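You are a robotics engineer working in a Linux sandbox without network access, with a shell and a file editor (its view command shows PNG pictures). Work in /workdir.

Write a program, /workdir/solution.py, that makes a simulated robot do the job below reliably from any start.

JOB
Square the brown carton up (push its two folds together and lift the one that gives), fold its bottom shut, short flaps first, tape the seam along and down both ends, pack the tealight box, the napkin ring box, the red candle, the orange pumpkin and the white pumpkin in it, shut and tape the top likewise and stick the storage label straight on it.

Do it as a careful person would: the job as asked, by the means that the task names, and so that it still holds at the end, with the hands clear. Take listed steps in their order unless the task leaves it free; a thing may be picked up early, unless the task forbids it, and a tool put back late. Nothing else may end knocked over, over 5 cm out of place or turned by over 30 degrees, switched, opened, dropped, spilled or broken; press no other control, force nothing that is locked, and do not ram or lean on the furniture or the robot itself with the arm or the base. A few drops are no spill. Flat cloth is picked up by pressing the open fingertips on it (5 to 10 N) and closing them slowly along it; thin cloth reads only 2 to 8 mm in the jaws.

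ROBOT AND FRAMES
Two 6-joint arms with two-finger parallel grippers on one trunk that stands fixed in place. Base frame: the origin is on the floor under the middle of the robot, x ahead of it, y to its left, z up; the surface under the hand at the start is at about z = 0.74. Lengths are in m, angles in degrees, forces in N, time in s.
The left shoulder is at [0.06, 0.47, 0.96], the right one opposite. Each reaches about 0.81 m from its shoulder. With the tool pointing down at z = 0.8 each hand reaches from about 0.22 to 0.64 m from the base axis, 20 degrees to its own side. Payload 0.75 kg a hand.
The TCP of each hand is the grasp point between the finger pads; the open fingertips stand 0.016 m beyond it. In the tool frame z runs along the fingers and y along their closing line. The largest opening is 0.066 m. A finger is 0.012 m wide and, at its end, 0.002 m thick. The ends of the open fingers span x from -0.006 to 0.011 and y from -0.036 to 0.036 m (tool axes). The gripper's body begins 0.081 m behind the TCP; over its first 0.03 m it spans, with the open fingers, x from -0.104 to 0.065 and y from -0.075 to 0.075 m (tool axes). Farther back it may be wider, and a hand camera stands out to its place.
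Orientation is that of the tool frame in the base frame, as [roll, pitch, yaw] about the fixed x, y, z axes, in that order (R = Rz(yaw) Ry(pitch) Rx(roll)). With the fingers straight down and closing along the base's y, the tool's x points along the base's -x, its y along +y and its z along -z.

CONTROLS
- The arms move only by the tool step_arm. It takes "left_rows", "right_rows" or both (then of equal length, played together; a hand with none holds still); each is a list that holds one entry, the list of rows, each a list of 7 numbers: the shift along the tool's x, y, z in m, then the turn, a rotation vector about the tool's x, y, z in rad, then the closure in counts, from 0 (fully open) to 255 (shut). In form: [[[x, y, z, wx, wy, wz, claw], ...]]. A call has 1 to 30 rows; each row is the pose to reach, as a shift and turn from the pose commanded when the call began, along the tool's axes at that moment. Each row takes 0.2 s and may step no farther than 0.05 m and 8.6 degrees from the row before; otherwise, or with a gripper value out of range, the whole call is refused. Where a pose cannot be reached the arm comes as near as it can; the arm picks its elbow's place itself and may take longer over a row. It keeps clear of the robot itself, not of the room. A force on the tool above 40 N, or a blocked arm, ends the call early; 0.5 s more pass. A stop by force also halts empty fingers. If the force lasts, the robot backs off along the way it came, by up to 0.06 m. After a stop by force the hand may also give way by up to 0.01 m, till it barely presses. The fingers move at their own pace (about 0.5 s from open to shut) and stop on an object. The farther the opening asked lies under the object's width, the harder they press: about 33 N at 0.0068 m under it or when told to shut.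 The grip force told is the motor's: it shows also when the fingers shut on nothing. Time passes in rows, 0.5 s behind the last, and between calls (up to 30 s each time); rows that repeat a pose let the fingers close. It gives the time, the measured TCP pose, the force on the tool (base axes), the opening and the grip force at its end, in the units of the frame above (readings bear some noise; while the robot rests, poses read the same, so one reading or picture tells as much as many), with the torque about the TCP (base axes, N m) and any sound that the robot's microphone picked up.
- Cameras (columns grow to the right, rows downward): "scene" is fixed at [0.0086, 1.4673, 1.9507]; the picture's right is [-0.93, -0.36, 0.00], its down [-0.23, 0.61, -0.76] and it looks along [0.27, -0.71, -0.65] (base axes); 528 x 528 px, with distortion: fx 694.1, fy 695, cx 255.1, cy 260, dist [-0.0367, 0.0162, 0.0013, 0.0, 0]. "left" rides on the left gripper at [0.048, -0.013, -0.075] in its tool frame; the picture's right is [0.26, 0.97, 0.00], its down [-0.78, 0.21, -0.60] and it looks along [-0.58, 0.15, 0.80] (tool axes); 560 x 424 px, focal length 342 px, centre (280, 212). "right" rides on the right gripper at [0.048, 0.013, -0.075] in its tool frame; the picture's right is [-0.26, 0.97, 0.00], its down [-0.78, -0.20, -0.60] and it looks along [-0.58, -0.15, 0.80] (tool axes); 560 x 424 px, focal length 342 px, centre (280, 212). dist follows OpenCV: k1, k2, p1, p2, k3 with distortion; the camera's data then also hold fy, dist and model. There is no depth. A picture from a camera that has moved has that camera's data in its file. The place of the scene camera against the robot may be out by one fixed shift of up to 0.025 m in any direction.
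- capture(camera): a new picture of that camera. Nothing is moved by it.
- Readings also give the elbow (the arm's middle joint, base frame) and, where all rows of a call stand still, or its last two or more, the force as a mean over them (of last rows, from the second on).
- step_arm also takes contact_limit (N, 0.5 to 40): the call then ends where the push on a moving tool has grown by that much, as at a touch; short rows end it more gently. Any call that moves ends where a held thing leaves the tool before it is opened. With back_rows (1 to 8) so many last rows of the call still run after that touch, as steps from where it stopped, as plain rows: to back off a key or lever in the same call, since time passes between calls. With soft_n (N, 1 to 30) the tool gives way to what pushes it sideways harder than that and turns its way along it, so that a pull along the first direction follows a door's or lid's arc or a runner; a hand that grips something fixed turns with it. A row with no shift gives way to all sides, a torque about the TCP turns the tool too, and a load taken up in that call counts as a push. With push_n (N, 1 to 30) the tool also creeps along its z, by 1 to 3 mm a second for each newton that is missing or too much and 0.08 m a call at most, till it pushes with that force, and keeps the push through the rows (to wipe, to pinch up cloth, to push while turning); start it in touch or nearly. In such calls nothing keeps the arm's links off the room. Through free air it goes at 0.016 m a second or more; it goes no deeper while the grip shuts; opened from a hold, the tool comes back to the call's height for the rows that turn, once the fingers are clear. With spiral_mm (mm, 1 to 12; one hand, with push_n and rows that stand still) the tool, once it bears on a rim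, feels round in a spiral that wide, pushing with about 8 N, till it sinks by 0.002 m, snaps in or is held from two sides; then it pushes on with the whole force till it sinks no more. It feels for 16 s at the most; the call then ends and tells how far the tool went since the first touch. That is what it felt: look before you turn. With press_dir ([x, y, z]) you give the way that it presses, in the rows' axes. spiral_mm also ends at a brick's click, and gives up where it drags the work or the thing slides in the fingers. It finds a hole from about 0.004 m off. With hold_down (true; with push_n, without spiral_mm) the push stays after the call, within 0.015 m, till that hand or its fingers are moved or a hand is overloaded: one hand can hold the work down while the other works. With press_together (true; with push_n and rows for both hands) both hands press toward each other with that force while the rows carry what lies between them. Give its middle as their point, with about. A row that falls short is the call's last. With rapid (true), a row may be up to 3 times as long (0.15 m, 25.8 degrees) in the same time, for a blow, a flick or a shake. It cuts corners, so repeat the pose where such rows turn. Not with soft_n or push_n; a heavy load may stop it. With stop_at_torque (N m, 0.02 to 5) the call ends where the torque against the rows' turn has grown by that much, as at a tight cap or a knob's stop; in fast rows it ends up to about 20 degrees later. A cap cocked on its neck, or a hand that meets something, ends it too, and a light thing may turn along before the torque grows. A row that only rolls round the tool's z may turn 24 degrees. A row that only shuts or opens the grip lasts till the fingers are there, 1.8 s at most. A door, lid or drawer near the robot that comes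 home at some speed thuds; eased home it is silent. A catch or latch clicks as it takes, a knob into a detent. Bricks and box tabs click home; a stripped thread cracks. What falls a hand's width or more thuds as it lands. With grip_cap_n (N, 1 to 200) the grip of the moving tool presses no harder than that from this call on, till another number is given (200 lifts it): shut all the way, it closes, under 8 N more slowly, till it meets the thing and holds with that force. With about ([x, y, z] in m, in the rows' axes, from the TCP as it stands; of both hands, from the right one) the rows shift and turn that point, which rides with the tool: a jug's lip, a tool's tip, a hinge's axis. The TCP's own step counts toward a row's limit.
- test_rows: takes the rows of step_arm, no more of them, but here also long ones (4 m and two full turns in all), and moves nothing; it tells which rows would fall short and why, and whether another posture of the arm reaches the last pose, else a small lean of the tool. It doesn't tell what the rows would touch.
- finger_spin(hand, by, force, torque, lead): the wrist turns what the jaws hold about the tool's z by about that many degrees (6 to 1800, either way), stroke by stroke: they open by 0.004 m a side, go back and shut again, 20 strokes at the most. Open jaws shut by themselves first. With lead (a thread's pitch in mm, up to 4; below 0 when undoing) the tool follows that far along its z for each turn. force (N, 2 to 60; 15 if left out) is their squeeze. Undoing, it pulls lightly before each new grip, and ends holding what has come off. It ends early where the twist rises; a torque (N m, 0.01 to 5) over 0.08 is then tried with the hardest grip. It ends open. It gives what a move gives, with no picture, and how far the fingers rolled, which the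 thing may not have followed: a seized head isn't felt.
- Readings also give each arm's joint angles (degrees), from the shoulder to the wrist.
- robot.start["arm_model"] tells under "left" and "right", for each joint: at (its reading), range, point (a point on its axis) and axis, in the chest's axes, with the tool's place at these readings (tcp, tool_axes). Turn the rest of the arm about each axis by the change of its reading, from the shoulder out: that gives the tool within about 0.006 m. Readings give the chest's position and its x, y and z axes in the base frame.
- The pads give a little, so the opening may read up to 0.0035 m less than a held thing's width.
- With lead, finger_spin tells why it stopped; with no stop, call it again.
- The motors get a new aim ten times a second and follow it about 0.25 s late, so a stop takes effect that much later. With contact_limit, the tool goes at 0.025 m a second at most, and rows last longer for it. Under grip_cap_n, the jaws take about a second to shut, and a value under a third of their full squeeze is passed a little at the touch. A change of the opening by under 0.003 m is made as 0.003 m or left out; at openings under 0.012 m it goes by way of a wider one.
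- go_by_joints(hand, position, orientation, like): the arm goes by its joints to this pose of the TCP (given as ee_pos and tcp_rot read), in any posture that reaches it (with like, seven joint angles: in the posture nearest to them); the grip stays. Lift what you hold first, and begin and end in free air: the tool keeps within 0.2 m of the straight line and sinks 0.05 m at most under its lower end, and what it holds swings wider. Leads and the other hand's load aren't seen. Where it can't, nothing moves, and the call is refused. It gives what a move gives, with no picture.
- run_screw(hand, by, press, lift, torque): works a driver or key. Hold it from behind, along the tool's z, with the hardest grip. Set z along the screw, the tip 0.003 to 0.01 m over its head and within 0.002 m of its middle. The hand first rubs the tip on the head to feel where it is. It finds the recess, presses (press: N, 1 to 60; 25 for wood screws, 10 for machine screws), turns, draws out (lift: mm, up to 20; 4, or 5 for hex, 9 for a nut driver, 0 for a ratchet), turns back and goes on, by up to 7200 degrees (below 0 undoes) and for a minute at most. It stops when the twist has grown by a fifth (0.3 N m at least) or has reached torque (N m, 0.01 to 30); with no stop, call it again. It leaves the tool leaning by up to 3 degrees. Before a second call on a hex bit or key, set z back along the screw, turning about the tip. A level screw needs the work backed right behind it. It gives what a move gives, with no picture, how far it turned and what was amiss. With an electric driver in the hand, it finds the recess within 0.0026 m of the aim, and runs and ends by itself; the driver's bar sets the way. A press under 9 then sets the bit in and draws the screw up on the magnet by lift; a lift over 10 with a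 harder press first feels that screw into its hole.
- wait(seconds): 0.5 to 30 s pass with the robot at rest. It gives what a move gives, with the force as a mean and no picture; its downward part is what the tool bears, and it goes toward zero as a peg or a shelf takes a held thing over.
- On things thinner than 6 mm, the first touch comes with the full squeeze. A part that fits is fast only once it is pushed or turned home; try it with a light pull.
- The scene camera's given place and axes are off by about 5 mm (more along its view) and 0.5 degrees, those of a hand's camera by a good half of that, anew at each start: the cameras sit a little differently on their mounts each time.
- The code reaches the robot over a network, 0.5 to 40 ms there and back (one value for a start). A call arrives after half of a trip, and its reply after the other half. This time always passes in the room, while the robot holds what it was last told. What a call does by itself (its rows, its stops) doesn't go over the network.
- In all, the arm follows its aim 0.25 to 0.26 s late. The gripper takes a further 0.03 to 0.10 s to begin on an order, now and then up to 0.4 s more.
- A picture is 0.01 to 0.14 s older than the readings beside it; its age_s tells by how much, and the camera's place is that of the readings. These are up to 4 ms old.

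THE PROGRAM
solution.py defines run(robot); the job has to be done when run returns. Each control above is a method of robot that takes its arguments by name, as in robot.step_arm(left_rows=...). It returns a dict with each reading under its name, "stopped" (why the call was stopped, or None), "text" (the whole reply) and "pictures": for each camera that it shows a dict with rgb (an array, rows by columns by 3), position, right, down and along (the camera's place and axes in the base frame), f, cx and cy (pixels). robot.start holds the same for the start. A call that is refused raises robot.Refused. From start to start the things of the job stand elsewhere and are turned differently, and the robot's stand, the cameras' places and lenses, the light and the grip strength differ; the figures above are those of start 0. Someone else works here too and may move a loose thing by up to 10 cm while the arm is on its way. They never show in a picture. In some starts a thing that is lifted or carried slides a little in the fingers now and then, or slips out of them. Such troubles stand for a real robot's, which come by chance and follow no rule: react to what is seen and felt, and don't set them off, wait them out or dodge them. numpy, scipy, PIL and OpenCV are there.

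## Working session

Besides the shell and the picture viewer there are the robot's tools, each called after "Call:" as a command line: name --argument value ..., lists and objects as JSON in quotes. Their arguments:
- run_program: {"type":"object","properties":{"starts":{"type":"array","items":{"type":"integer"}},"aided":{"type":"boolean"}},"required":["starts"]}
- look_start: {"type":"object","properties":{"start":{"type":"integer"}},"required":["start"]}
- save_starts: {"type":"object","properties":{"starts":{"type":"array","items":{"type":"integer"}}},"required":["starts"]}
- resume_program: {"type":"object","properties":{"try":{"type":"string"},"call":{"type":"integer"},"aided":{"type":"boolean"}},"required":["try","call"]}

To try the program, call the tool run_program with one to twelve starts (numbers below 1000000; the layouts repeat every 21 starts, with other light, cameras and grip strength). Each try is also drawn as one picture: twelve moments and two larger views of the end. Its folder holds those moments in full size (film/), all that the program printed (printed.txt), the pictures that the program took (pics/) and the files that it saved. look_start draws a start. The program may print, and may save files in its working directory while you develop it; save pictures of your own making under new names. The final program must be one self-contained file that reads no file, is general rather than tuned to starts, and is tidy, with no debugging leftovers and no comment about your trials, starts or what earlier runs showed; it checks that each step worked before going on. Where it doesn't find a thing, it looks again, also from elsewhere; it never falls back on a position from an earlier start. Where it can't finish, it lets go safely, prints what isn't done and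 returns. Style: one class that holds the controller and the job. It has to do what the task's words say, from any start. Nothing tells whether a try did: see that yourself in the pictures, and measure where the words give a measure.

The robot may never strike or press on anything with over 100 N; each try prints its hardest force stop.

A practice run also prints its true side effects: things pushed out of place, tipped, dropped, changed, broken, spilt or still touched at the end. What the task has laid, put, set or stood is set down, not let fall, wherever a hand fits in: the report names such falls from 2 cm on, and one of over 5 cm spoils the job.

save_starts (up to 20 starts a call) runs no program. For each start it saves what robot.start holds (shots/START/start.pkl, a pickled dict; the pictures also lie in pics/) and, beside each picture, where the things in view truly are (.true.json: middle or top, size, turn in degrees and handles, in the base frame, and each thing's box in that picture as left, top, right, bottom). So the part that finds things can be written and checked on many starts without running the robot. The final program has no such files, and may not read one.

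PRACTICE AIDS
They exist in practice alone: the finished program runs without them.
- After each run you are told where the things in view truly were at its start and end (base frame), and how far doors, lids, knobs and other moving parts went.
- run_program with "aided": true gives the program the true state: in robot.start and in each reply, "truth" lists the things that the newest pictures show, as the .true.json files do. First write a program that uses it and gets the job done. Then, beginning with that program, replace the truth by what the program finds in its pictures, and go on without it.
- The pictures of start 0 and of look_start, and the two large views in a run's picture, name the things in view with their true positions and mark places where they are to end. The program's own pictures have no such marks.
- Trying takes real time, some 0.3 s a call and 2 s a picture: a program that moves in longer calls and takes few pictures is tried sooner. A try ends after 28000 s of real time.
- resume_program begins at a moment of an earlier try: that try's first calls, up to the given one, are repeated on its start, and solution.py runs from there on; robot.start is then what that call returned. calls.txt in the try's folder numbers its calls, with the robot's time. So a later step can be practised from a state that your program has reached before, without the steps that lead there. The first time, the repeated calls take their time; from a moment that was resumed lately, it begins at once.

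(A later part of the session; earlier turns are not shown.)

```bash
cd /workdir && cat src/15_plan.py src/20_calib.py src/90_job.py
```

```text
    # ---------------------------------------------------------------- planning moves

    def room(self, *without):
        """Solids of the furniture, the loose things and the carton, but for those named."""
        solids = [] if "table" in without else [block(np.eye(4), [0, -1, 0], [1.2, 1, TABLE])]
        solids += self.fixtures
        for name, frame in self.things.items():
            if name not in without:
                solids += thing_solids(name, frame)
        return solids + ([] if "carton" in without or not self.carton else carton_solids(self.carton))

    def margin(self, hand, q, solids, width=0.066, laden=True):
        """How far an arm, its hand and what it holds keep from solids in a posture."""
        arm = self.arms[hand]
        joints, tool = arm_chain(hand, q + arm.offsets)[0], self.tool_at(hand, q)
        points = [apply(tool, HAND_POINTS), apply(tool, finger_points(width))]
        if arm.holds and laden:
            points += [apply(frame, block_points(-half[[0, -2, -1]], half[[0, -2, -1]], 0.025))
                       for frame, half in thing_solids(arm.holds, tool @ arm.grip)]
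        return min(clearance(np.vstack(points), solids), clearance(np.linspace(joints[2], joints[3], 12), solids, 0.09) - 0.04)

    def route(self, hand, target):
        """Postures by way of which an arm gets to a target posture clear of everything."""
        start = self.arms[hand].goal
        behind = block(pose([0.69, 0.1, TABLE], turn(Y, 38)), [0, -0.45, 0.12], [0.2, 0.45, 0.45])
        groups = [self.room(), self.arm_solids(OTHER[hand]), [behind]]
        needs = [min(0.03, self.margin(hand, start, solids), self.margin(hand, target, solids)) - 0.004 for solids in groups]
        for tried in range(400):
            pulls = self.dice.uniform(0, min(1.0, 0.15 + tried / 30), (2, 1)) * [self.dice.uniform(), 1, 1, 0, 0, 0]
            ends = np.array([start, target])
            vias = ends + pulls * (np.radians([5, -25, 80, 0, 0, 0]) - ends) + self.dice.normal(0, min(0.6, tried / 100), (2, 6))
            route = [*vias, target] if tried else [target]
            steps = stages([start, *route], 0.4)
            if all(in_range(q, 0.01) and q[2] > 0.25 for q in route) and all(
                    self.margin(hand, q, solids) > need for q in self.dice.permutation(steps) for solids, need in zip(groups, needs)):
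                return route
        raise Unfinished(f"the {hand} arm finds no free way")

    def travel(self, hand, q):
        self.swing(**{hand: self.route(hand, q)})

    def follow(self, hand, q, path):
        """Postures along a path of poses, beginning with q at the first; None if the arm cannot follow."""
        chain = [q]
        for start, end in zip(path, path[1:]):
            distance, angle = gap(start, end)
            steps = int(max(distance / 0.03, angle / 10)) + 1
            for step in range(1, steps + 1):
                found = [q for q in self.postures(hand, blend(start, end, step / steps)) if np.abs(q - chain[-1]).max() < 0.6]
                if not found:
                    return None
                chain.append(found[0])
        return chain

    def best(self, hand, path_of, options, solids, width=0.066, enough=0.015):
        """The option whose path a hand can follow with most room, the earlier ones being preferred.

        Gives the option, the posture to begin in and the room; None if there is no path to follow.
        """
        best, top = None, -np.inf
        for rank, option in enumerate(options):
            liking = -0.005 * rank / len(options)
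            if top > enough + liking - 1e-4:
                break
            path = path_of(*option)
            if not all(self.postures(hand, tool) for tool in path):
                continue
            for q in self.postures(hand, path[0]):
                chain = self.follow(hand, q, path)
                if chain:
                    room = min(self.margin(hand, step, solids, width, False) for step in chain)
                    merit = min(room, enough) + liking - 1e-6 * np.abs(q - self.arms[hand].goal).sum()
                    if merit > top:
                        best, top = SimpleNamespace(option=option, path=path, posture=q, room=room), merit
        return best

    def plan(self, hand, path_of, options=((),), solids=(), width=0.066):
        """Like best, where the job cannot go on without a path."""
        found = self.best(hand, path_of, options, solids, width)
        if found is None or found.room < -0.012:
            raise Unfinished(f"the {hand} hand has no {'room' if found else 'reach'} for its {path_of.__name__}")
        self.say("plan", hand, path_of.__name__, found.option, round(found.room * 1e3))
        return found

    def begin(self, hand, path_of, options=((),), solids=(), width=0.066):
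        """Plan a path and bring the hand to its beginning."""
        found = self.plan(hand, path_of, options, solids, width)
        self.travel(hand, found.posture)
        return found

    def rest(self, *hands):
        for hand in hands:
            self.travel(hand, np.radians(REST))

    def aim_camera(self, hand, target, bearing=0, slope=55, distance=0.35):
        """Bring a hand's camera to face a target, from a bearing beside the way to its shoulder."""
        arm = self.arms[hand]
        home = unit((SHOULDER[hand] - target) * [1, 1, 0])
        solids = self.room() + self.arm_solids(OTHER[hand])
        choices = []
        for aside, lower, farther, roll in itertools.product((0, -20, 20, -40, 40), (0, -12, 12), (0, 0.06), range(0, 360, 45)):
            way = turn(Z, bearing + aside) @ turn(np.cross(home, Z), slope - lower) @ home
            tool = pose(target + (distance + farther) * way, aim(-way, home) @ turn(Z, roll)) @ inverse(arm.mount)
            choices += [(np.abs(q - arm.goal).sum() + abs(aside) / 8 + abs(lower) / 6 + 30 * farther, q)
                        for q in self.postures(hand, tool, 0.1)]
        for _, q in sorted(choices, key=lambda choice: choice[0]):
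            if self.margin(hand, q, solids) > 0.035:
                return self.travel(hand, q)
        raise Unfinished(f"the {hand} camera cannot be brought to face {np.round(target, 2)}")

    def view_of(self, hand, target, *where):
        self.aim_camera(hand, target, *where)
        self.pause(0.5)
        return self.look(hand)
    # ---------------------------------------------------------------- cameras and calibration

    def look(self, hand):
        """A picture from a hand's camera, with the camera's true pose."""
        shot = self.robot.capture(camera=hand)["pictures"][hand]
        arm = self.arms[hand]
        told = pose(shot["position"], aim(shot["along"], shot["down"])) @ inverse(camera_mount(hand))
        q = nearest_posture(hand, told, arm.read)[0]
        view = SimpleNamespace(hand=hand, q=q if np.abs(q - arm.read).max() < 0.03 else arm.read,
                               rgb=np.asarray(shot["rgb"], np.uint8), f=shot["f"], tints=None,
                               centre=np.array([shot["cx"], shot["cy"]]) - 0.5)
        view.frame = self.tool_at(hand, view.q) @ arm.mount
        view.clear = self.past_arms(view, self.tool_at(hand, view.q), arm.width, self.arm_solids(OTHER[hand])[:9])
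        return view

    @staticmethod
    def past_arms(view, tool, width, solids):
        """The part of a hand's picture that its own fingers and some solids leave free."""
        fingers = finger_points(width)
        bodies = [apply(tool, fingers[side * fingers[:, 1] >= 0]) for side in (-1, 1)]
        bodies += [apply(frame, block_points(-half, half, 0.05)) for frame, half in solids]
        covered = np.zeros(view.rgb.shape[:2], np.uint8)
        for pixels, depth in [project(view, points) for points in bodies]:
            if (depth > 0.012).any():
                cv2.fillConvexPoly(covered, cv2.convexHull(pixels[depth > 0.012].astype(np.int32)), 1)
        return cv2.dilate(covered, np.ones((19, 19))) == 0

    def spots(self, view):
        """Rays to the distinct spots of a view and their looks, both as pictured and as if seen from above."""
        sift = cv2.SIFT_create(700, contrastThreshold=0.01, enable_precise_upscale=True)
        above, places = self.top_view([view], pose([0.55, 0.0, TABLE + 0.03]), (0.4, 0.65), 0.001)
        rays, looks = [], []
        for picture, clear in ((np.log(view.rgb + 6.0), view.clear), (above, above[..., 0] > 1)):
            grey = np.clip(130 + 70 * (picture.mean(-1) - picture[clear].mean()), 0, 255).astype(np.uint8)
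            keys, marks = sift.detectAndCompute(grey, cv2.erode(clear.astype(np.uint8), np.ones((13, 13))))
            if keys:
                pixels = np.array([key.pt for key in keys])
                if picture is above:
                    pixels = project(view, places[0, 0] + 0.001 * pixels @ [X, Y])[0]
                rays.append(sight(view, pixels))
                looks.append(np.sqrt(marks / marks.sum(1, keepdims=True)))
        return np.vstack(rays), np.vstack(looks)

    @staticmethod
    def tie_points(views, spots, slack):
        """Pairs of rays to the same spot from two views: (first view, second view, first ray, second ray)."""
        ties = []
        for i, j in itertools.combinations(range(len(views)), 2):
            base = views[j].frame[:3, 3] - views[i].frame[:3, 3]
            a, b = spots[i][0] @ views[i].frame[:3, :3].T, spots[j][0] @ views[j].frame[:3, :3].T
            cosine = a @ b.T
            depth = ((a @ base)[:, None] - cosine * (b @ base)) / (1.000001 - cosine ** 2)
            height = views[i].frame[2, 3] + depth * a[:, 2:] - TABLE
            possible = (np.abs(np.cross(unit(base), a) @ b.T) < slack) & (np.abs(height - 0.11) < 0.13 + slack)
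            unlike = np.where(possible, np.sqrt(np.maximum(2 - 2 * spots[i][1] @ spots[j][1].T, 0)), 1)
            best = unlike.argmin(1)
            rival = np.where(b[best] @ b.T < 0.9999, unlike, 1).min(1)
            sure = (unlike.min(1) < np.minimum(0.75 * rival, 0.33)) & (unlike.argmin(0)[best] == np.arange(len(best)))
            ties += [(i, j, spots[i][0][k], spots[j][0][best[k]]) for k in np.flatnonzero(sure)]
        return [np.array(column) for column in zip(*ties)]

    def set_calibration(self, values):
        for hand, v in zip(HANDS, values.reshape(2, -1)):
            arm = self.arms[hand]
            arm.offsets = v[:6]
            arm.mount = pose(v[6:9]) @ camera_mount(hand) @ small_motion(np.zeros(3), v[9:12])
            arm.base = pose(SHOULDER[hand]) @ small_motion(v[12:15], [v[15], v[16], 0]) @ pose(-SHOULDER[hand])

    def calibrate(self, views):
        """Fit joint offsets and camera mounts so that all views agree on the spots that they share."""
        spots = [self.spots(view) for view in views]
        spread = np.tile(np.r_[np.radians([0.7, 0.4, 0.4, 3, 3, 3]), [0.002] * 3, np.radians([0.25] * 3),
                               [0.003] * 3, np.radians([0.2] * 2)], 2)

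        def frames_at(x):
            self.set_calibration(x * spread)
            for view in views:
                view.frame = self.tool_at(view.hand, view.q) @ self.arms[view.hand].mount
            return np.array([view.frame for view in views])

        def misses(x):
            frames = frames_at(x)
            a = np.einsum("nij,nj->ni", frames[first, :3, :3], ray_a)
            b = np.einsum("nij,nj->ni", frames[second, :3, :3], ray_b)
            base = unit(frames[second, :3, 3] - frames[first, :3, 3])
            scale = np.sqrt(2 - (a * base).sum(1) ** 2 - (b * base).sum(1) ** 2)
            return (np.cross(a, b) * base).sum(1) / scale * views[0].f

        x = np.zeros(len(spread))
        for slack, widths in ((0.17, np.geomspace(30, 1, 14)), (0.015, np.geomspace(2, 0.6, 6))):
            frames_at(x)
            first, second, ray_a, ray_b = self.tie_points(views, spots, slack)
            for width in widths:
                x, self.cov = robust_step(misses, x, width)
        miss = misses(x)
        self.say("calibration", len(miss), (np.abs(miss) < 1).sum(), np.median(np.abs(miss))); self.cal = x, spread
        return (np.abs(miss) < 1).mean() > 0.5

    def survey(self):
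        """Look over the table with both hands, in postures that bring out the errors of all joints."""
        views = []
        for hand in HANDS:
            self.jump(hand, np.radians(SURVEY[0]))
        for postures in zip(SURVEY, SURVEY[:1] + SURVEY[:0:-1]):
            self.swing(**{hand: [np.radians(q)] for hand, q in zip(HANDS, postures)})
            self.pause(0.5)
            views += [self.look(hand) for hand in HANDS]
        if not self.calibrate(views):
            raise Unfinished("the arms could not be calibrated")
        return views


    # ---------------------------------------------------------------- the job

    def take_stock(self, views=None):
        """Calibrate the arms and find everything on the table."""
        views = views or self.survey()
        self.balance_colours(views)
        self.table_edge = self.find_table_edge(views)
        self.carton = self.fit_carton(views, lying_carton(self.spot_flat_carton(views), 2), 0.004, 1, 0, 0)[0]
        for name in (GUN, LABEL) + ITEMS:
            self.things[name] = self.fit_thing(name, views, self.spot(name, views)[0])[0]
        self.fixtures.append(block(self.things[LABEL], [-0.034, -0.061, -0.075], [0.086, 0.061, 0]))
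```

```bash
cd /workdir && cat src/30_see.py
```

```text
    # ---------------------------------------------------------------- finding things

    @staticmethod
    def top_view(views, frame, half, step, layer=None):
        """What the views show on a frame's xy plane, averaged: rows along y, columns along x.

        It is their log colour, or else a layer, such as how much each pixel is of a kind of colour.
        """
        xs, ys = np.meshgrid(np.arange(-half[0], half[0] + step / 2, step), np.arange(-half[1], half[1] + step / 2, step))
        points = apply(frame, np.stack([xs, ys, np.zeros_like(xs)], -1))
        total, weights = 0, 1e-9
        for view in views:
            pixels, depth = project(view, points)
            pixels = np.clip(pixels, -9, 2000).astype(np.float32)
            inside = np.minimum(cv2.distanceTransform(np.pad(view.clear, 1).astype(np.uint8), cv2.DIST_L2, 3), 30)
            rays = points - view.frame[:3, 3]
            sharpness = np.abs(rays @ frame[:3, 2]) / np.linalg.norm(rays, axis=-1) ** 2
            weight = (cv2.remap(inside[1:-1, 1:-1], pixels, None, cv2.INTER_LINEAR) * (depth > 0) * sharpness ** 4)[..., None]
            values = (layer(view) if layer else np.log(view.rgb + 6.0)).astype(np.float32)
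            total = total + weight * np.atleast_3d(cv2.remap(values, pixels, None, cv2.INTER_LINEAR, borderMode=cv2.BORDER_REPLICATE))
            weights = weights + weight
        return (total / weights).astype(np.float32), points

    def balance_colours(self, views):
        """Note how each camera renders the table, against which all colours are judged."""
        for hand, arm in self.arms.items():
            above = self.top_view([view for view in views if view.hand == hand], pose([0.5, 0, TABLE]), (0.2, 0.5), 0.004)[0]
            arm.wood = np.median(above[above[..., 0] > 1], axis=0)

    def tint(self, view, *colours):
        """How surely each pixel has one of these colours."""
        if view.tints is None:
            red, green, blue = np.moveaxis(np.log(cv2.GaussianBlur(view.rgb + 6.0, (0, 0), 0.7)) - self.arms[view.hand].wood, -1, 0)
            fits = {}
            for name, samples in COLOURS.items():
                distance = [(red - green - r) ** 2 + (blue - green - b) ** 2 + (green - np.clip(green, dark, light)) ** 2
                            for r, b, dark, light in samples]
                fits[name] = np.exp(-np.min(distance, axis=0) / 0.015) + 1e-30
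            total = sum(fits.values())
            view.tints = {name: (fit / total).astype(np.float32) for name, fit in fits.items()}
        return sum(view.tints[colour] for colour in colours)

    def spot(self, name, views, near=None, within=0.13):
        """Roughly where a thing lies: where the view from above best matches its coloured parts."""
        parts = SHAPES[name]
        level = TABLE + REST_HEIGHT[name]
        frame, half = (pose([0.52, 0, level]), (0.4, 0.68)) if near is None else (pose([*near[:2, 3], level]), (within + 0.2,) * 2)
        step, size = 0.003, int(max(np.abs(points).max() for _, points in parts) / 0.003) + 16
        layers = {}
        for colours in {colours for colours, _ in parts}:
            layers[colours], places = self.top_view(views, frame, half, step, lambda view: self.tint(view, *colours))
        allowed = places[..., 0] > self.table_edge - 0.03
        for other, place in self.things.items():
            if other != name:
                middle = apply(place, SHAPES[other][-1][1].mean(0))
                allowed &= np.linalg.norm((places - middle)[..., :2], axis=-1) > (0.03 if other in ITEMS else 0.08)
        if name in ITEMS:
            allowed &= np.linalg.norm(places - SHOULDER["left"], axis=-1) < 0.86
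        if near is not None:
            allowed &= np.linalg.norm(places - frame[:3, 3], axis=-1) < within
        best = (-np.inf, None)
        for yaw in [0] if name in ROUND else range(-90, 90, 5):
            score = 0
            for colours, layer in layers.items():
                shape = np.zeros((2 * size + 1,) * 2, np.float32)
                for points in [points for wanted, points in parts if wanted == colours]:
                    outline = (points @ turn(Z, -yaw))[:, :2] / step + size
                    cv2.fillConvexPoly(shape, cv2.convexHull(np.round(outline).astype(np.int32)), 1)
                rim = cv2.dilate(shape, np.ones((17, 17))) - cv2.dilate(shape, np.ones((3, 3)))
                score = score + cv2.filter2D(layer, -1, shape / shape.sum() - (1 + (colours == ("white",))) * rim / rim.sum())
            score = np.where(allowed, score, -1)
            if score.max() > best[0]:
                best = (score.max(), pose(places[np.unravel_index(score.argmax(), score.shape)], turn(Z, yaw)))
        return best[1], best[0]

    def edge_profiles(self, view, pixels, normals, colours):
        """How clearly an edge crosses each of the short lines that run through pixels along their normals."""
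        lines = (pixels[:, None] + np.arange(-SEARCH, SEARCH + 1)[:, None] * normals[:, None]).astype(np.float32)

        def read(layer, aside=0):
            shift = (aside * normals[:, None, ::-1] * [1, -1]).astype(np.float32)
            return cv2.remap(layer.astype(np.float32), lines + shift, None, cv2.INTER_LINEAR)

        picture = np.log(cv2.GaussianBlur(view.rgb + 15.0, (0, 0), 0.8))
        slopes = np.array([np.gradient(read(picture, aside), axis=1) for aside in (-4, -2, 0, 2, 4)])
        slope = np.linalg.norm(slopes.mean(0), axis=-1)
        strength = np.tanh(np.maximum(slope - np.linalg.norm(slopes.std(0), axis=-1) - 0.006, 0) / 0.04)
        strength *= slope >= ndimage.maximum_filter1d(slope, 3)
        if colours:
            tint = read(self.tint(view, *colours))
            strength *= 0.3 + 0.7 * np.clip(np.roll(tint, 3, axis=1) - np.roll(tint, -3, axis=1), 0, 1)
        return strength, read(cv2.erode(np.pad(view.clear[1:-1, 1:-1], 1).astype(np.uint8), np.ones((9, 9)))) > 0.99

    def fit_edges(self, views, vertices, outlines, spread):
        """Values, expected within their spread of zero, that lay a model's edges on the edges in the views.

        vertices(values) gives the model's points, outlines(view, values) its edges in a view.
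        Also tells what share of the edges was found.
        """
        free = np.diag(spread)[np.array(spread) > 0]
        x = np.zeros(len(free))
        for scale in (1.0, 0.5, 0.2):
            moved = np.array([vertices((x + step) @ free) for step in np.vstack([0 * x, 0.01 * np.eye(len(x))])])
            found = []
            for view in views:
                for lines, shares, colours in outlines(view, x @ free):
                    start, way = moved[:, lines[:, 0]], moved[:, lines[:, 1]] - moved[:, lines[:, 0]]
                    pixels, depth = project(view, start + shares * way)
                    ahead = project(view, start[0] + (shares + 0.01) * way[0])[0]
                    normals = unit((ahead - pixels[0])[:, ::-1] * [1, -1] + 1e-9)
                    inside = (depth[0] > 0.05) & (np.abs(pixels[0] - view.centre) < view.centre).all(1)
                    if inside.any():
                        found.append((((pixels[1:] - pixels[0]) * normals).sum(-1).T[inside] / 0.01,
                                      *self.edge_profiles(view, pixels[0, inside], normals[inside], colours)))
            if not found:
                return x @ free, 0.0
            slopes, strength, clear = map(np.vstack, zip(*found))
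            rows, mean, scatter = np.arange(len(slopes)), 0 * x, np.eye(len(x)) * scale ** 2
            for blur in np.geomspace(1 + 5 * scale, 1.2, 9):
                reach = np.arange(-int(2.5 * blur), int(2.5 * blur) + 1)
                nearby = np.max([np.roll(strength, k, axis=1) * np.exp(-0.5 * (k / blur) ** 2) for k in reach], axis=0)
                nearby = np.where(clear, nearby, 0.3)
                nearby[:, [0, -1]] = 0
                trials = self.dice.multivariate_normal(mean, scatter, 700)
                at = np.clip(np.round(trials @ slopes.T).astype(int) + SEARCH, 0, 2 * SEARCH)
                best = np.argsort(((x + trials) ** 2).sum(1) * 0.002 - nearby[rows, at].mean(1))[:30]
                mean, scatter = trials[best].mean(0), 1.3 * np.cov(trials[best].T) + 0.05 * scatter
            x = x + mean
        seen = clear[rows, at[best[0]]]
        return x @ free, nearby[rows, at[best[0]]][seen].sum() / (seen.sum() + 5)

    def fit_thing(self, name, views, frame, spread=(0.006, 0.006, 0.0015, 0, 0, 0.08)):
        """Shift and turn a thing's frame till its outline fits the views; also tell how well it does."""
        def placed(values):
            return frame @ small_motion(values[:3], values[3:] * (name not in ROUND))

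        def vertices(values):
            return apply(placed(values), np.vstack([points for _, points in SHAPES[name]]))

        def outlines(view, values):
            first, points = 0, vertices(values)
            for colours, part in SHAPES[name]:
                pixels = project(view, points[first:first + len(part)])[0].astype(np.float32)
                ring = first + cv2.convexHull(pixels, returnPoints=False)[:, 0]
                first += len(part)
                yield *along_lines(points, np.column_stack([ring, np.roll(ring, -1)]), 0.004), colours

        values, quality = self.fit_edges(views, vertices, outlines, spread)
        return placed(values), quality

    def fit_carton(self, views, carton, shift=0.012, yaw=4, skew=3, flaps=5):
        """Adjust a state of the carton to the views, by about these amounts; also tell how well it fits."""
        def changed(values):
            frame = pose(carton.frame[:3, 3] + values[:3], turn(Z, values[3]) @ carton.frame[:3, :3])
            return carton_at(frame, carton.skew + values[4], carton.upper + values[5:], carton.lower)

        def vertices(values):
            return np.vstack([apply(frame, corners(-half, half)) for frame, half in carton_solids(changed(values))])

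        def outlines(view, values):
            points = vertices(values)
            lines, shares = along_lines(points, np.vstack([BLOCK_EDGES + k for k in range(0, len(points), 8)]), 0.012)
            spots = points[lines[:, 0]] * (1 - shares) + points[lines[:, 1]] * shares
            shown = ~hidden(view.frame[:3, 3], spots, carton_solids(changed(values)))
            yield lines[shown], shares[shown], None

        values, quality = self.fit_edges(views, vertices, outlines, [shift, shift, 0.002, yaw, skew, *np.ones(4) * flaps])
        return changed(values), quality

    def find_table_edge(self, views):
        """The x at which the table begins."""
        wood, places = self.top_view(views, pose([0.28, 0, TABLE]), (0.14, 0.55), 0.003, lambda view: self.tint(view, "wood"))
        share = wood[..., 0].mean(0)
        return places[0, np.cumsum(share - 0.55).argmin(), 0]

    def spot_flat_carton(self, views):
        """Roughly the frame of the flat carton's lower long wall, by its outline and the slots between its flaps."""
        picture, places = self.top_view(views, pose([0.45, 0.0, TABLE + 0.012]), (0.38, 0.56), 0.002)
        picture = cv2.GaussianBlur(picture, (0, 0), 0.8)
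        slopes = np.stack([cv2.Sobel(picture, -1, 1, 0), cv2.Sobel(picture, -1, 0, 1)], -1)
        xs, ys = np.meshgrid(*[np.arange(-0.29, 0.291, 0.002)] * 2)
        best = (-np.inf, None)
        for yaw in range(-40, 41):
            axes = turn(Z, yaw)[:2, :2]
            x, y = np.moveaxis(np.stack([xs, ys], -1) @ axes, -1, 0)
            x, y = np.abs(x), y - 0.085
            ends = (np.abs(x - 0.14) < 0.004) & (np.abs(y + 0.085) < 0.205)
            folds = (x < 0.14) & ((np.abs(np.abs(y + 0.085) - 0.205) < 0.004) | (np.abs(y + 0.05) < 0.006) & (x > 0.055))
            score = sum(cv2.filter2D(np.tanh(np.linalg.norm(slopes @ axis, axis=-1) / 0.4), -1, lines.astype(float))
                        for axis, lines in zip(axes.T, (ends, folds)))
            if score.max() > best[0]:
                place = places[np.unravel_index(score.argmax(), score.shape)]
                best = (score.max(), pose([*place[:2], TABLE], turn(Z, yaw)) @ pose([0, 0.085, 0]))
        return best[1]
```

```bash
cd /workdir && cat src/40_carton.py
```

```text
    # ---------------------------------------------------------------- the carton

    def see_carton(self, hands=HANDS, **doubts):
        """Look at the carton from two sides and bring its state up to date."""
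        middle = self.carton.frame[:3, 3]
        for bearings in ((-35, 25), (25, -25)):
            views = [self.view_of(hand, middle + 0.02 * Z, bearing, 50, 0.37) for hand, bearing in zip(hands, bearings)]
            carton, quality = self.fit_carton(views, self.carton, **doubts)
            if quality < GOOD_FIT:
                for dx, dy in itertools.product(np.linspace(-0.1, 0.1, 6), repeat=2):
                    moved = carton_at(pose([dx, dy, 0]) @ self.carton.frame, self.carton.skew, self.carton.upper, self.carton.lower)
                    carton, quality = max((carton, quality), self.fit_carton(views, moved, **{**doubts, "shift": 0.015, "yaw": 8}),
                                          key=lambda fit: fit[1])
            carton, quality = self.fit_carton(views, carton, **{**doubts, "shift": 0.003, "yaw": 1})
            self.report_carton(carton, quality, views)
            if quality > FAIR_FIT:
                self.carton = carton
                return views
        raise Unfinished("the carton is not as it should be")

    def floor(self):
        """Frame on the table under the lower wall of the lying carton."""
        return self.carton.frame @ inverse(lying_carton(np.eye(4), self.carton.skew + 90).frame)

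    @staticmethod
    def at_fold(floor, hand, point, lean=0):
        """Pose of a hand at a fold: the left bears on it with both fingertips, the right with one."""
        rotation = turn(X, -24 - lean) @ aim(-Z, X) if hand == "left" else turn(X, 18 + lean) @ aim(-Z, Y)
        return floor @ at_tip(point, rotation, FOLD_TIP[hand])

    def plan_folds(self, floor):
        """Where along its folds the hands have most room to take the flat carton: that place, and their plans."""
        def reach_down(hand, along):
            return [self.at_fold(floor, hand, [along, FOLD[hand] - SIDE[hand] * 0.011, height]) for height in (0.1, 0)]

        found = []
        for along in (0, 0.02, -0.02, 0.04, -0.04):
            plans = {hand: self.best(hand, reach_down, [(hand, along * share)], self.room("table", "carton"))
                     for hand, share in zip(HANDS, (0.4, 1))}
            if all(plans.values()):
                found.append((min(0.008, *[plan.room for plan in plans.values()]) - abs(along) / 20, plans))
        return max(found, key=lambda entry: entry[0], default=(-1, None))

    def make_room(self):
        """Slide the flat carton a little if there is no room for the fingers beside its folds."""
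        floor = self.floor()
        if self.plan_folds(floor)[0] > 0.001:
            return
        outline = block_points([-0.142, FOLD["right"], 0.01], [0.142, FOLD["left"], 0.01], 0.02)
        best = (-np.inf, None)
        for dx, dy, yaw in itertools.product((0, -0.03, 0.03), np.arange(-0.06, 0.061, 0.02), (0, -12, 12)):
            moved = floor @ pose([dx, dy - 0.085, 0], turn(Z, yaw)) @ pose([0, 0.085, 0])
            effort = (np.hypot(dx, dy) + abs(yaw) / 300) / 25
            if (0.008 - effort > best[0] and apply(moved, -0.085 * Y)[0] > self.table_edge + 0.1
                    and clearance(apply(moved, outline), self.room("table", "carton")) > 0.004):
                best = max(best, (self.plan_folds(moved)[0] - effort, moved), key=lambda entry: entry[0])
        if best[0] < self.plan_folds(floor)[0]:
            return

        def slide(hand):
            spot = [0, -0.085 - 0.14 * SIDE[hand], 0.012]
            touch = at_tip(spot, turn(X, 25 * SIDE[hand]) @ aim(-Z, -SIDE[hand] * X))
            return [pose(0.06 * Z) @ floor @ touch, floor @ touch, best[1] @ touch, pose(0.06 * Z) @ best[1] @ touch]

        paths = {hand: self.begin(hand, slide, [(hand,)]).path for hand in HANDS}
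        for stage, force in ((1, 0), (1, 5), (2, 5), (2, 0), (3, 0)):
            self.move(0.04, pushes={hand: -force * Z for hand in HANDS}, **{hand: paths[hand][stage] for hand in HANDS})
        self.carton = lying_carton(best[1], 2)
        self.see_carton(skew=0, flaps=0)

    def square_up(self):
        """Push the folds together, lift the right one and bend the walls past square, so that they stay so."""
        self.see_carton(flaps=0)
        self.make_room()
        floor = self.floor()
        plans = self.plan_folds(floor)[1]
        if not plans:
            raise Unfinished("the carton's folds are out of reach")
        along = {hand: plans[hand].option[1] for hand in HANDS}
        table = {hand: 0.0 for hand in HANDS}

        def place(hand, y, z, lean=0):
            return self.at_fold(floor, hand, [along[hand], y, table[hand] + z], lean)

        def beside(out, *heights):
            return {hand: place(hand, FOLD[hand] - SIDE[hand] * out, z) for hand, z in zip(HANDS, heights)}

        def squeeze(force):
            return {hand: SIDE[hand] * force * floor[:3, 1] for hand in HANDS}

        def bend(force, *stations):
            paths = {hand: [] for hand in HANDS}
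            for opening, tilt, corner in stations:
                left = corner * Y + turn(X, tilt) @ [0, 0.24, 0] + Z * min(0.005, tilt / 1000 - 0.003)
                right = corner * Y - turn(X, tilt - opening) @ [0, 0.171, 0] + 0.004 * Z
                paths["left"].append(place("left", *left[1:], tilt / 3))
                paths["right"].append(place("right", *right[1:], tilt * 0.9))
            self.move(0.05, pushes=squeeze(force), **paths)
            self.st("bend")
            return np.linalg.norm(left - right) - np.linalg.norm((self.tip("left") - self.tip("right")) @ floor[:3, 1:3])

        for hand in HANDS:
            self.arms[hand].point = FOLD_TIP[hand]
            self.travel(hand, plans[hand].posture)
        self.move(exact=True, **beside(0.011, 0.02, 0.02))
        self.move(0.02, **beside(0.011, -0.006, -0.006))
        self.press(left=-2 * Z, right=-2 * Z)
        table = {hand: self.tip(hand)[2] - floor[2, 3] for hand in HANDS}
        self.say("table", table)
        for height, force in ((0.009, 12), (0.007, 15), (0.011, 15), (0.005, 18)):
            self.move(0.02, exact=True, pushes=squeeze(0), **beside(0.011, 0.003, height))
            self.move(0.02, **beside(-0.001, -0.003, height))
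            self.press(**squeeze(4))
            self.st("pinch")
            self.move(0.03, **beside(-0.001, -0.003, height + 0.018))
            self.press(6, **squeeze(force))
            self.st("squeeze")
            bend(6, (13, 0, -0.12))
            if abs(bend(3, (20, 0, -0.12), (30, 0, -0.12), (42, 0, -0.12))) < 0.012:
                break
            self.move(0.05, pushes=squeeze(0), **beside(0.015, 0.003, 0.04))
        else:
            raise Unfinished("the carton's fold does not give")
        bend(3, (55, 0, -0.12), (62, 10, -0.118), (70, 25, -0.11), (80, 32, -0.1), (90, 40, -0.09), (105, 48, -0.07),
             (120, 54, -0.05), (132, 59, -0.034))
        self.pause(4)
        bend(1.5, (125, 50, -0.05), (115, 40, -0.07), (105, 25, -0.09))
        bend(0.5, (97, 10, -0.1), (88, 8, -0.1))
        self.move(0.05, pushes=squeeze(0), left=self.shifted("left", floor[:3, :3] @ [0, 0.05, 0.07]),
                  right=self.shifted("right", floor[:3, :3] @ [0, -0.08, 0.01]))
        self.carton = lying_carton(floor @ pose(0.01 * Y), 88)
        self.see_carton(skew=8, flaps=0)
        if abs(self.carton.skew) > 25:
            raise Unfinished("the carton does not stay square")

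    def work_place(self):
        """Where on the table the standing carton is clear of things and within both hands' reach."""
        outline = block_points([-0.09, -0.125, 0.03], [0.09, 0.125, 0.03], 0.02)
        solids = self.room("table", "carton")

        def cost(place):
            x, y, yaw = place
            left, right = [np.hypot(x - SHOULDER[hand][0], y - SHOULDER[hand][1]) for hand in HANDS]
            room = clearance(apply(pose([x, y, TABLE], turn(Z, yaw)), outline), solids)
            beyond = [left - 0.595, right - 0.545 - 0.0025 * (yaw - 30), 1.5 * (0.045 - room),
                      max(self.table_edge + 0.125, 0.35) - x]
            return (np.maximum(beyond, 0) ** 2).sum() + 1e-6 * (yaw - 30) ** 2 + 1e-3 * ((x - 0.38) ** 2 + (y + 0.02) ** 2)

        x, y, yaw = min(itertools.product(np.arange(0.32, 0.48, 0.01), np.arange(-0.12, 0.14, 0.01), range(20, 55, 5)), key=cost)
        self.say("work place", x, y, yaw, np.sqrt(cost((x, y, yaw))))
        return pose([x, y, TABLE], turn(Z, yaw))

    def carry_carton(self, frames, side, height, leans):
        """Clamp the carton by its end walls between the open fingertips and lead it through frames.

        The hands' large camera mounts face a side of the carton; the fingertips bear at a height
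        along its z; leans lists, for each choice, how far a hand leans to that side in each frame.
        """
        def clamp(hand, *angles):
            wall = inverse(self.carton.frame) @ wall_frame(self.carton, 2 + int(SIDE[hand]))
            out, poses = wall[:3, 0], []
            jaws = unit(np.cross(out, side))
            for frame, angle in zip(frames, angles):
                poses.append(frame @ at_tip(apply(wall, [CARD / 2 + 0.001, 0, height]), turn(jaws, angle) @ aim(-out, jaws)))
            return [poses[0] @ pose(-0.035 * Z), *poses, poses[-1] @ pose(-0.035 * Z)]

        def squeeze(frame, force):
            return {hand: SIDE[hand] * force * frame[:3, 1] for hand in HANDS}

        paths = {}
        for hand in HANDS:
            self.arms[hand].point = TIP * Z
            paths[hand] = self.begin(hand, clamp, [(hand, *angles) for angles in leans], self.room("carton")).path
        self.settle(*HANDS)
        self.move(0.04, **{hand: paths[hand][1] for hand in HANDS})
        self.press(**squeeze(frames[0], 7))
        self.st("clamp")
        if abs(np.linalg.norm(self.tip("left") - self.tip("right")) - 2 * HALF[1] - CARD) > 0.015:
            raise Unfinished("the carton is not between the hands")
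        for stage, frame in enumerate(frames[1:], 2):
            self.move(0.08 if frame is not frames[-1] else 0.04, 30, pushes=squeeze(frame, 7), **{hand: paths[hand][stage] for hand in HANDS})
            self.st("carry")
        self.press(**squeeze(frames[-1], 0))
        self.move(0.05, **{hand: paths[hand][-1] for hand in HANDS})

    def stand_up(self):
        """Stand the lying carton at the work place with its bottom up."""
        start, end = self.carton.frame, self.work_place() @ pose((CREASE[0] + FLAP) * Z)
        lifted, over = [pose((TABLE + 0.195 - frame[2, 3]) * Z) @ frame for frame in (start, end)]
        self.carry_carton([start, lifted, blend(lifted, over, 0.5), over, end], X, 0.008,
                          [(30, 25, 10 + last / 2, last, last) for last in (0, -12, 12, -25, 25)])
        self.carton.frame = end

    def turn_over(self):
        """Turn the carton over about its seam and set it down on its taped bottom."""
        self.see_carton(skew=1, flaps=0)
        start, end = self.carton.frame, self.work_place() @ pose((CREASE[0] + CARD / 2) * Z)
        lifted, over = [pose((TABLE + 0.2 - frame[2, 3]) * Z) @ frame for frame in (start, end)]
        frames = [start] + [blend(lifted, over, share) @ pose(rotation=turn(Y, self.flip_way * 180 * share)) for share in np.linspace(0, 1, 5)]
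        self.carry_carton(frames + [end @ pose(rotation=turn(Y, 180))], -Z, -0.02,
                          [(-30, -20, half - 10, half, half + 10, 20, last) for last in (28, 34) for half in (0, -12, 12, -22, 22)])
        self.carton = carton_at(end, lower=(90, 90, 90, 90))

    def fold_short_flaps(self):
        """Fold both short flaps at once, well past level, so that they stay nearly shut."""
        self.see_carton(skew=6)
        for _ in range(3):
            square = carton_at(self.carton.frame @ pose(rotation=turn(Z, self.carton.skew / 2)))

            def fold(hand, extra):
                side = 2 + int(SIDE[hand])
                axes, first = wall_frame(square, side)[:3, :3], self.carton.upper[side] - 14
                path = [at_tip(apply(flap_frame(square, side, angle), [0.0055, 0, np.interp(angle, [45, 133], [0.06, 0.045])]),
                               axes @ turn(Y, np.interp(angle, [20, 90, 133], [45 + extra, 30 + extra, 22 + extra / 2])) @ aim(-Z, -Y))
                        for angle in np.linspace(first, 133, 8)]
                return [pose(0.03 * axes[:, 0] + 0.03 * Z) @ path[0], *path, pose(0.1 * Z) @ path[-1] @ pose(rotation=turn(Y, -15))]

            paths = {}
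            for hand in HANDS:
                self.arms[hand].point = TIP * Z
                paths[hand] = self.begin(hand, fold, [(hand, extra) for extra in (0, 10, 20)]).path
            self.move(0.08, exact=True, **{hand: paths[hand][1] for hand in HANDS})
            self.move(0.045, **{hand: paths[hand][2:-1] for hand in HANDS})
            self.pause(6)
            self.st("short held")
            self.move(0.08, **{hand: paths[hand][-1] for hand in HANDS})
            self.carton = carton_at(square.frame, 0, (0, 78, 0, 78), self.carton.lower)
            self.see_carton(flaps=(3, 10, 3, 10))
            if self.carton.upper[1::2].min() > 65:
                return
        raise Unfinished("the short flaps do not stay down")

    def fold_long_flaps(self):
        """Hold the short flaps down with one hand and fold the long ones over them by pressing on their corners."""
        carton = self.carton

        def wedge(lean):
            return [carton.frame @ at_tip([x, 0, CREASE[1] + z], turn(X, lean) @ turn(Y, tilt) @ aim(-Z, Y))
                    for x, z, tilt in ((-0.03, 0.125, -35), (0.002, 0.06, -18), (0.002, 0.03, -12), (0.002, -0.017, -10))]

        def on_corner(hand, side, skew, roll, angle, above=0.0):
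            end = -SIDE[hand]
            corner = apply(inverse(carton.frame) @ flap_frame(carton, side, angle), FLAP * Z) + [0, 0.118 * end, above + 0.002]
            rotation = turn(Z, skew) @ turn(X, 18 * end) @ aim(-end * Y, -roll * Z)
            return carton.frame @ at_tip(corner, rotation, FINGER_BACK * [1, roll, 1])

        def press(hand, side, *how):
            first = carton.upper[side]
            return [on_corner(hand, side, *how, angle, above) for angle, above in ((first, 0.04), (first, 0), (60, 0), (89, 0), (50, 0.04))]

        def prepare(hand, side):
            self.arms[hand].claw = 250
            options = [(hand, side, skew, -SIDE[hand]) for skew in (0, -15, 15, -30, 30)]
            how = self.begin(hand, press, options, self.room("carton"), 0).option
            self.arms[hand].point = FINGER_BACK * [1, how[3], 1]
            return lambda angle, above=0.0: on_corner(*how, angle, above)

        def down(angle):
            return -(5 + angle / 18) * Z

        leans = [(lean,) for lean in (0, 4, -4)]
        second = "right" if self.best("right", wedge, leans, ()) else "left"
        first = OTHER[second]
        hold = self.begin(second, wedge, leans).path
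        far = prepare(first, 0)
        self.move(0.08, exact=True, **{first: far(carton.upper[0], 0.008), second: hold[1:3]})
        self.move(0.04, **{second: hold[3]})
        self.st("wedge")
        for angle in (0, 15, 30, 45):
            self.move(0.03, pushes={first: down(angle)}, **{first: far(angle)})
        self.st("far 45")
        self.move(0.08, **{second: hold[2::-1]})
        self.move(0.04, pushes={first: down(89)}, **{first: [far(angle) for angle in (60, 75, 89)]})
        self.st("far 89")
        carton.upper[0] = 89
        near = prepare(second, 2)
        self.move(0.08, exact=True, **{second: near(carton.upper[2], 0.008)})
        for angle in (0, 15, 30, 45, 60, 75, 89):
            self.move(0.04, pushes={second: down(angle), first: -min(10, (95 - angle) / 4) * Z},
                      **{second: near(angle), first: far(min(89, 145 - angle))})
            self.st("near")
        self.pause(6)
        self.move(0.08, pushes={hand: 0 * Z for hand in HANDS}, **{first: far(50, 0.04), second: [near(70), near(50, 0.04)]})
        for hand in HANDS:
            self.arms[hand].point = TIP * Z
        self.move(**{hand: self.goal(hand) @ pose(-0.05 * Z) for hand in HANDS})
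        self.claw(left=OPEN, right=OPEN)
        carton.upper[:] = 50, 88, 50, 88
        self.see_carton(skew=1, flaps=(10, 2, 10, 2))
        if self.carton.upper[::2].min() < 30:
            raise Unfinished("the long flaps do not stay folded")
```

```bash
cd /workdir && cat dev/h.py dev/sim.py dev/sim_stubs.py dev/build.py dev/layouts.py dev/tv.sh; cat solution.py
```

```text
import sys, os, pickle, time
sys.path.insert(0,'/workdir/dev')
from job import *
np.set_printoptions(precision=4,suppress=True,linewidth=200)
DRY=[]
class Proxy:
    def __init__(s,r): s.r=r; s.n=0; s.start=r.start; s.Refused=r.Refused; s.T={}; s.fresh=set(); s.up(r.start)
    def up(s,x):
        s.fresh=set()
        for t in x.get('truth',[]) or []:
            n=t['name'].replace('brown carton ',''); s.T[n]=t; s.fresh.add(n)
    def __getattr__(s,k):
        f=getattr(s.r,k)
        def g(**a):
            x=f(**a); s.n+=1; s.up(x)
            extra=[l for l in x['text'].split('\n') if not l.startswith(('time:','left_','right_','chest','taken','stops so far','stopped in')) and 'joints allow' not in l]
            if x.get('stopped') or extra: print(f'[{s.n}] !! {k}',x.get('stopped'),extra)
            return x
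        return g
class Dev(CartonPacker):
    def __init__(self,robot,state=None):
        if state is None: super().__init__(Proxy(robot))
        else:
            d=pickle.load(open(state if state[0]=='/' else '/workdir/runs/'+state+'.pkl','rb')); n=d.pop('_n'); T=d.pop('_T')
            self.__dict__.update(d); self.robot=Proxy(robot); self.robot.n=n; self.robot.T={**T,**self.robot.T}; self.heard=''
            fresh=CartonPacker(robot) if 'left_joint angles' in robot.start else None
            for h in HANDS:
                for k,v in fresh.arms[h].__dict__.items(): self.arms[h].__dict__.setdefault(k,v)
            for k,v in fresh.__dict__.items(): self.__dict__.setdefault(k,v)
            if 'time' in robot.start: print('resumed',n,self.reply['time'],robot.start['time'])
        os.makedirs('v',exist_ok=True)
    def say(self,*a): print(f'[{self.robot.n} {self.reply["time"]:.0f}s]',*[round(float(x),4) if isinstance(x,(float,np.floating)) else x for x in a],flush=True)
    def note(self,reply):
        super().note(reply)
        with open('log.pk','ab') as f: pickle.dump({h:(self.robot.n,reply['time'],a.sent,a.read,a.goal,a.push,np.array(reply[h+'_force']),np.array(reply[h+'_moment']),a.width) for h,a in self.arms.items()},f)
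        return reply
    def mark(self,name):
        self.note(self.robot.wait(seconds=0.5))
        d={k:v for k,v in self.__dict__.items() if k!='robot'}; d['_n']=self.robot.n; d['_T']=self.robot.T
        pickle.dump(d,open(name+'.pkl','wb')); self.say('MARK',name)
    def look(self,hand,tag=''):
        v=super().look(hand); v.truth={k:self.robot.T[k] for k in self.robot.fresh}; v.tools={h:self.tool(h) for h in HANDS}; v.n=self.robot.n
        pickle.dump(v,open(f'v/{self.robot.n:04d}_{hand}{tag}.pkl','wb')); cv2.imwrite(f'v/{self.robot.n:04d}_{hand}{tag}.jpg',v.rgb[...,::-1])
        return v
    def report_carton(self,c,q,views):
        T=self.robot.T; e=''
        if 'left wall' in T and 'right wall' in T:
            B=true_box(self,0); e='err %s y%.1f'%(((c.frame-B)[:3,3]*1e3).round(),(np.degrees(np.arctan2(-c.frame[0,1],c.frame[1,1])-np.arctan2(B[1,0],B[0,0]))+90)%180-90)
        self.say('carton q%.2f'%q,e,'skew %.1f'%c.skew,c.upper.round()); self.st('',''); pickle.dump((self.carton,c,[v.n for v in views]),open(f'v/{self.robot.n:04d}.fit','wb'))
        for v in views: cv2.imwrite(f'v/{v.n:04d}_fit.jpg',draw(v,carton_solids(c)))
    def snap(self,tag=''):
        p=self.robot.capture(camera='scene')['pictures']['scene']; cv2.imwrite(f'v/{self.robot.n:04d}_scene{tag}.jpg',p['rgb'][...,::-1])
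    def st(self,tag='',hands='lr'):
        T=self.robot.T; F=self.robot.fresh
        a=' '.join(''.join(w[0] for w in n.split())+f'={T[n]["now"]:.1f}' for n in sorted(F) if 'now' in T[n] and abs(T[n]['now'])>0.6 and n!='back wall' and not(n=='left wall' and 'right wall' in F))
        c=T['brown carton'] if 'brown carton' in F else None
        self.say(tag,a,'C(%d %d %d y%d t%d)'%(*np.round(np.array(c['centre'])*1e3),c['yaw'],c['tilt']) if c else '',*['|%s e%d,%d,%d F%.1f,%.1f,%.0f w%.1f'%(h[0],*np.round((self.tool(h)-self.goal(h))[:3,3]*1e3),*self.felt(h),self.arms[h].width*1e3) for h in HANDS if h[0] in hands])

def readlog(run):
    out=[]
    with open(f'/workdir/runs/{run}/log.pk','rb') as f:
        while True:
            try: out.append(pickle.load(f))
            except EOFError: return out
def true_box(J,off=(-0.001,0.005,0)):
    T=J.robot.T; l,r=np.array(T['left wall']['centre']),np.array(T['right wall']['centre']); d=l-r
    return pose((l+r)/2+off,turn(Z,np.degrees(np.arctan2(-d[0],d[1]))))

def draw(v,solids):
    im=np.ascontiguousarray(v.rgb[...,::-1]); im[~v.clear]//=2
    P=np.vstack([apply(f,corners(-h,h)) for f,h in solids]); l,t=along_lines(P,np.vstack([BLOCK_EDGES+k for k in range(0,len(P),8)]),.006)
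    S=P[l[:,0]]*(1-t)+P[l[:,1]]*t
    for c,r in project(v,S[~hidden(v.frame[:3,3],S,solids)])[0].round().astype(int):
        if 0<=c<560 and 0<=r<424: im[r,c]=(255,255,0)
    return im
"""kinematic run of job steps with ideal perception: sim.py [-v] layouts... ; STEPS env = comma list"""
import sys,os,io,contextlib,traceback; sys.path.insert(0,'/workdir/dev')
from views import *
class Fake:
    class Refused(Exception): pass
    def __init__(s): s.start=pickle.load(open('/workdir/shots/5/start.pkl','rb')); s.t=0; s.n=0
    def rep(s):
        s.n+=1; d=dict(time=s.t,stopped=None,text='heard: rip snap')
        for k,a in s.J.arms.items():
            T=arm_chain(k,a.goal)[2]
            d.update({k+'_ee_pos':T[:3,3],k+'_tcp_rot':Rotation.from_matrix(T[:3,:3]).as_euler('xyz',degrees=True),k+'_joint angles':np.degrees(np.insert(a.goal,2,0)),k+'_width':max(0.066*(1-a.claw/255),getattr(s.J,'fake_width',0) if a.claw==255 else 0),k+'_force':np.zeros(3)})
        return d
    def step_arm(s,**k):
        for n,r in k.items():
            if n.endswith('_rows') and n!='back_rows':
                r=np.array(r[0]); P=[np.eye(4)]+[small_motion(x[:3],x[3:6]) for x in r]; m=len(r)
                g=np.array([gap(a,b) for a,b in zip(P,P[1:])]).max(0)
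                assert g[0]<.15 and g[1]<25.8,g
        s.t+=0.2*m+.5; return s.rep()
    def wait(s,seconds): s.t+=seconds; return s.rep()
    def go_by_joints(s,**k): return s.rep()
class Sim(CartonPacker):
    def __init__(s,L):
        R=Fake(); R.J=s; super().__init__(R); s.worst={}
        for h in HANDS: s.jump(h,np.radians(SURVEY[0]))
        s.table_edge=L['edge']; s.carton=lying_carton(L['flat'],2); s.things={k:L[k] for k in SHAPES}
        s.fixtures.append(block(s.things[LABEL], [-0.034, -0.061, -0.075], [0.086, 0.061, 0])); s.gun_home=L[GUN]
    def say(s,*a):
        print(*[round(float(x),3) if isinstance(x,(float,np.floating)) else x for x in a])
        if a[0]=='plan' and a[4]<4: s.worst[a[2]]=min(a[4],s.worst.get(a[2],99))
        if a[0]=='work place': s.worst['wp']='%.2f,%.2f,%d'%a[1:4]
    def st(s,*a): pass
    def see_carton(s,hands=HANDS,**k):
        for h,b in zip(hands,(-35,25)): s.aim_camera(h,s.carton.frame[:3,3]+.02*Z,b,50,.37)
        return []
    def look(s,h): return None
    def play(s,tracks,*a,**k):
        super().play(tracks,*a,**k)
        m=s.margin('left',s.arms['left'].goal,s.arm_solids('right'),s.arms['left'].width)
        if m<.004: print('ARMS',round(m*1e3)); s.worst['arms_'+s.step]=min(round(m*1e3),s.worst.get('arms_'+s.step,99))
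exec(open('/workdir/dev/sim_stubs.py').read())
def layout(n):
    f=f'/workdir/dev/cal/layout{n}.pkl'
    if not os.path.exists(f):
        J,V,T=cal([r for r in RUNS if r.endswith(f'start{n}')][0]); L={k:true_frame(T,k) for k in list(SHAPES)+['flat']}; L[GUN]=L[GUN]@pose(-.006*X); L['edge']=J.find_table_edge(V); pickle.dump(L,open(f,'wb'))
    return pickle.load(open(f,'rb'))
def one(n):
    out=io.StringIO(); t=time.time(); J=Sim(layout(n)); res='ok'
    with contextlib.redirect_stdout(out):
        try:
            for J.step in os.environ.get('STEPS',ALL).split(';'): print('##',J.step); eval('J.'+J.step+('' if '(' in J.step else '()'))
        except Unfinished as e: res=f'FAIL {J.step}: {e}'; traceback.print_exc(-3,file=out)
    return (out.getvalue() if '-v' in sys.argv else '')+f'{n} {res} t={J.robot.t:.0f} calls={J.robot.n} cpu={time.time()-t:.0f} {J.worst}'
if __name__=='__main__':
    from multiprocessing import Pool
    for r in Pool(2).imap(one,[int(a) for a in sys.argv[1:] if a[0]!='-'] or [int(r.split('start')[1]) for r in RUNS]): print(r)
ALL='square_up;stand_up;fold_short_flaps;fold_long_flaps;shut;turn_over;fold_short_flaps;fold_long_flaps'
Sim.flip_way=int(os.environ.get('WAY',1))
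def shut(s): s.carton.upper[:]=90
Sim.shut=shut
import glob
def source():
    return ''.join(open(f).read() for f in sorted(glob.glob('/workdir/src/*.py')))
def write():
    open('/workdir/dev/job.py','w').write(source())
if __name__=='__main__': write()
import json,glob,numpy as np,cv2,os,pickle
def truth(n):
    T={}
    for f in glob.glob(f'/workdir/shots/{n}/pics/*.true.json'):
        d=json.load(open(f))
        for t in d['things']: T[t['name']]=t
    f=f'/workdir/dev/truth/{n%21}.pkl'
    if os.path.exists(f): T.update(pickle.load(open(f,'rb')))
    return T
if __name__=='__main__':
    S=260; tiles=[]
    for n in range(20):
        T=truth(n); im=np.full((200,330,3),255,np.uint8)
        P=lambda p:(int(165-p[1]*S),int(200-(p[0]-0.13)*S))
        def rect(c,s,yaw,col):
            a=np.radians(yaw); u=np.array([np.cos(a),np.sin(a)]); v=np.array([-u[1],u[0]])
            cv2.polylines(im,[np.array([P(np.array(c[:2])+i*s[0]/2*u+j*s[1]/2*v) for i,j in((1,1),(1,-1),(-1,-1),(-1,1))])],True,col,1,cv2.LINE_AA)
        rect([.4,-.03],[.178,.248],30,(200,200,200))
        for s in (-1,1): cv2.circle(im,P([.06,.47*s]),int(.6*S),(220,220,255)); cv2.circle(im,P([.06,.47*s]),int(.75*S),(235,235,255))
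        for k,t in T.items():
            if k=='brown carton':
                a=np.radians(t['yaw']); rect(np.array(t['centre'][:2])+.085*np.array([np.cos(a),np.sin(a)]),[.41,.282],t['yaw'],(0,90,160))
            elif not k.startswith('brown'):
                rect(t['centre'],t['size'],t.get('yaw',0),(0,0,255) if 'gun' in k else (0,140,0) if 'label' in k else (200,0,0))
        cv2.putText(im,str(n),(2,14),0,.5,(0,0,0)); im[:,-1]=0; im[-1]=0; tiles.append(im)
        print(n,[k for k in ('tealight box','napkin ring box','red candle','orange pumpkin','white pumpkin','storage label','red tape gun','brown carton') if k not in T],[k for k in T if not k.startswith('brown') and k not in ('tealight box','napkin ring box','red candle','orange pumpkin','white pumpkin','storage label','red tape gun')])
    cv2.imwrite('/tmp/a.png',np.vstack([np.hstack(tiles[i:i+4]) for i in range(0,20,4)]))
python3 dev/mont.py -c 4 -s ${S:-1.6} -b ${B:-110,150,331,380} runs/$1/v/*scene.jpg
import sys; sys.path.insert(0,'/workdir/dev')
from h import *
def run(robot):
    J=Dev(robot)
    J.views=J.survey(); J.flat=J.find_flat_carton(J.views)
    J.mark('cal')
```

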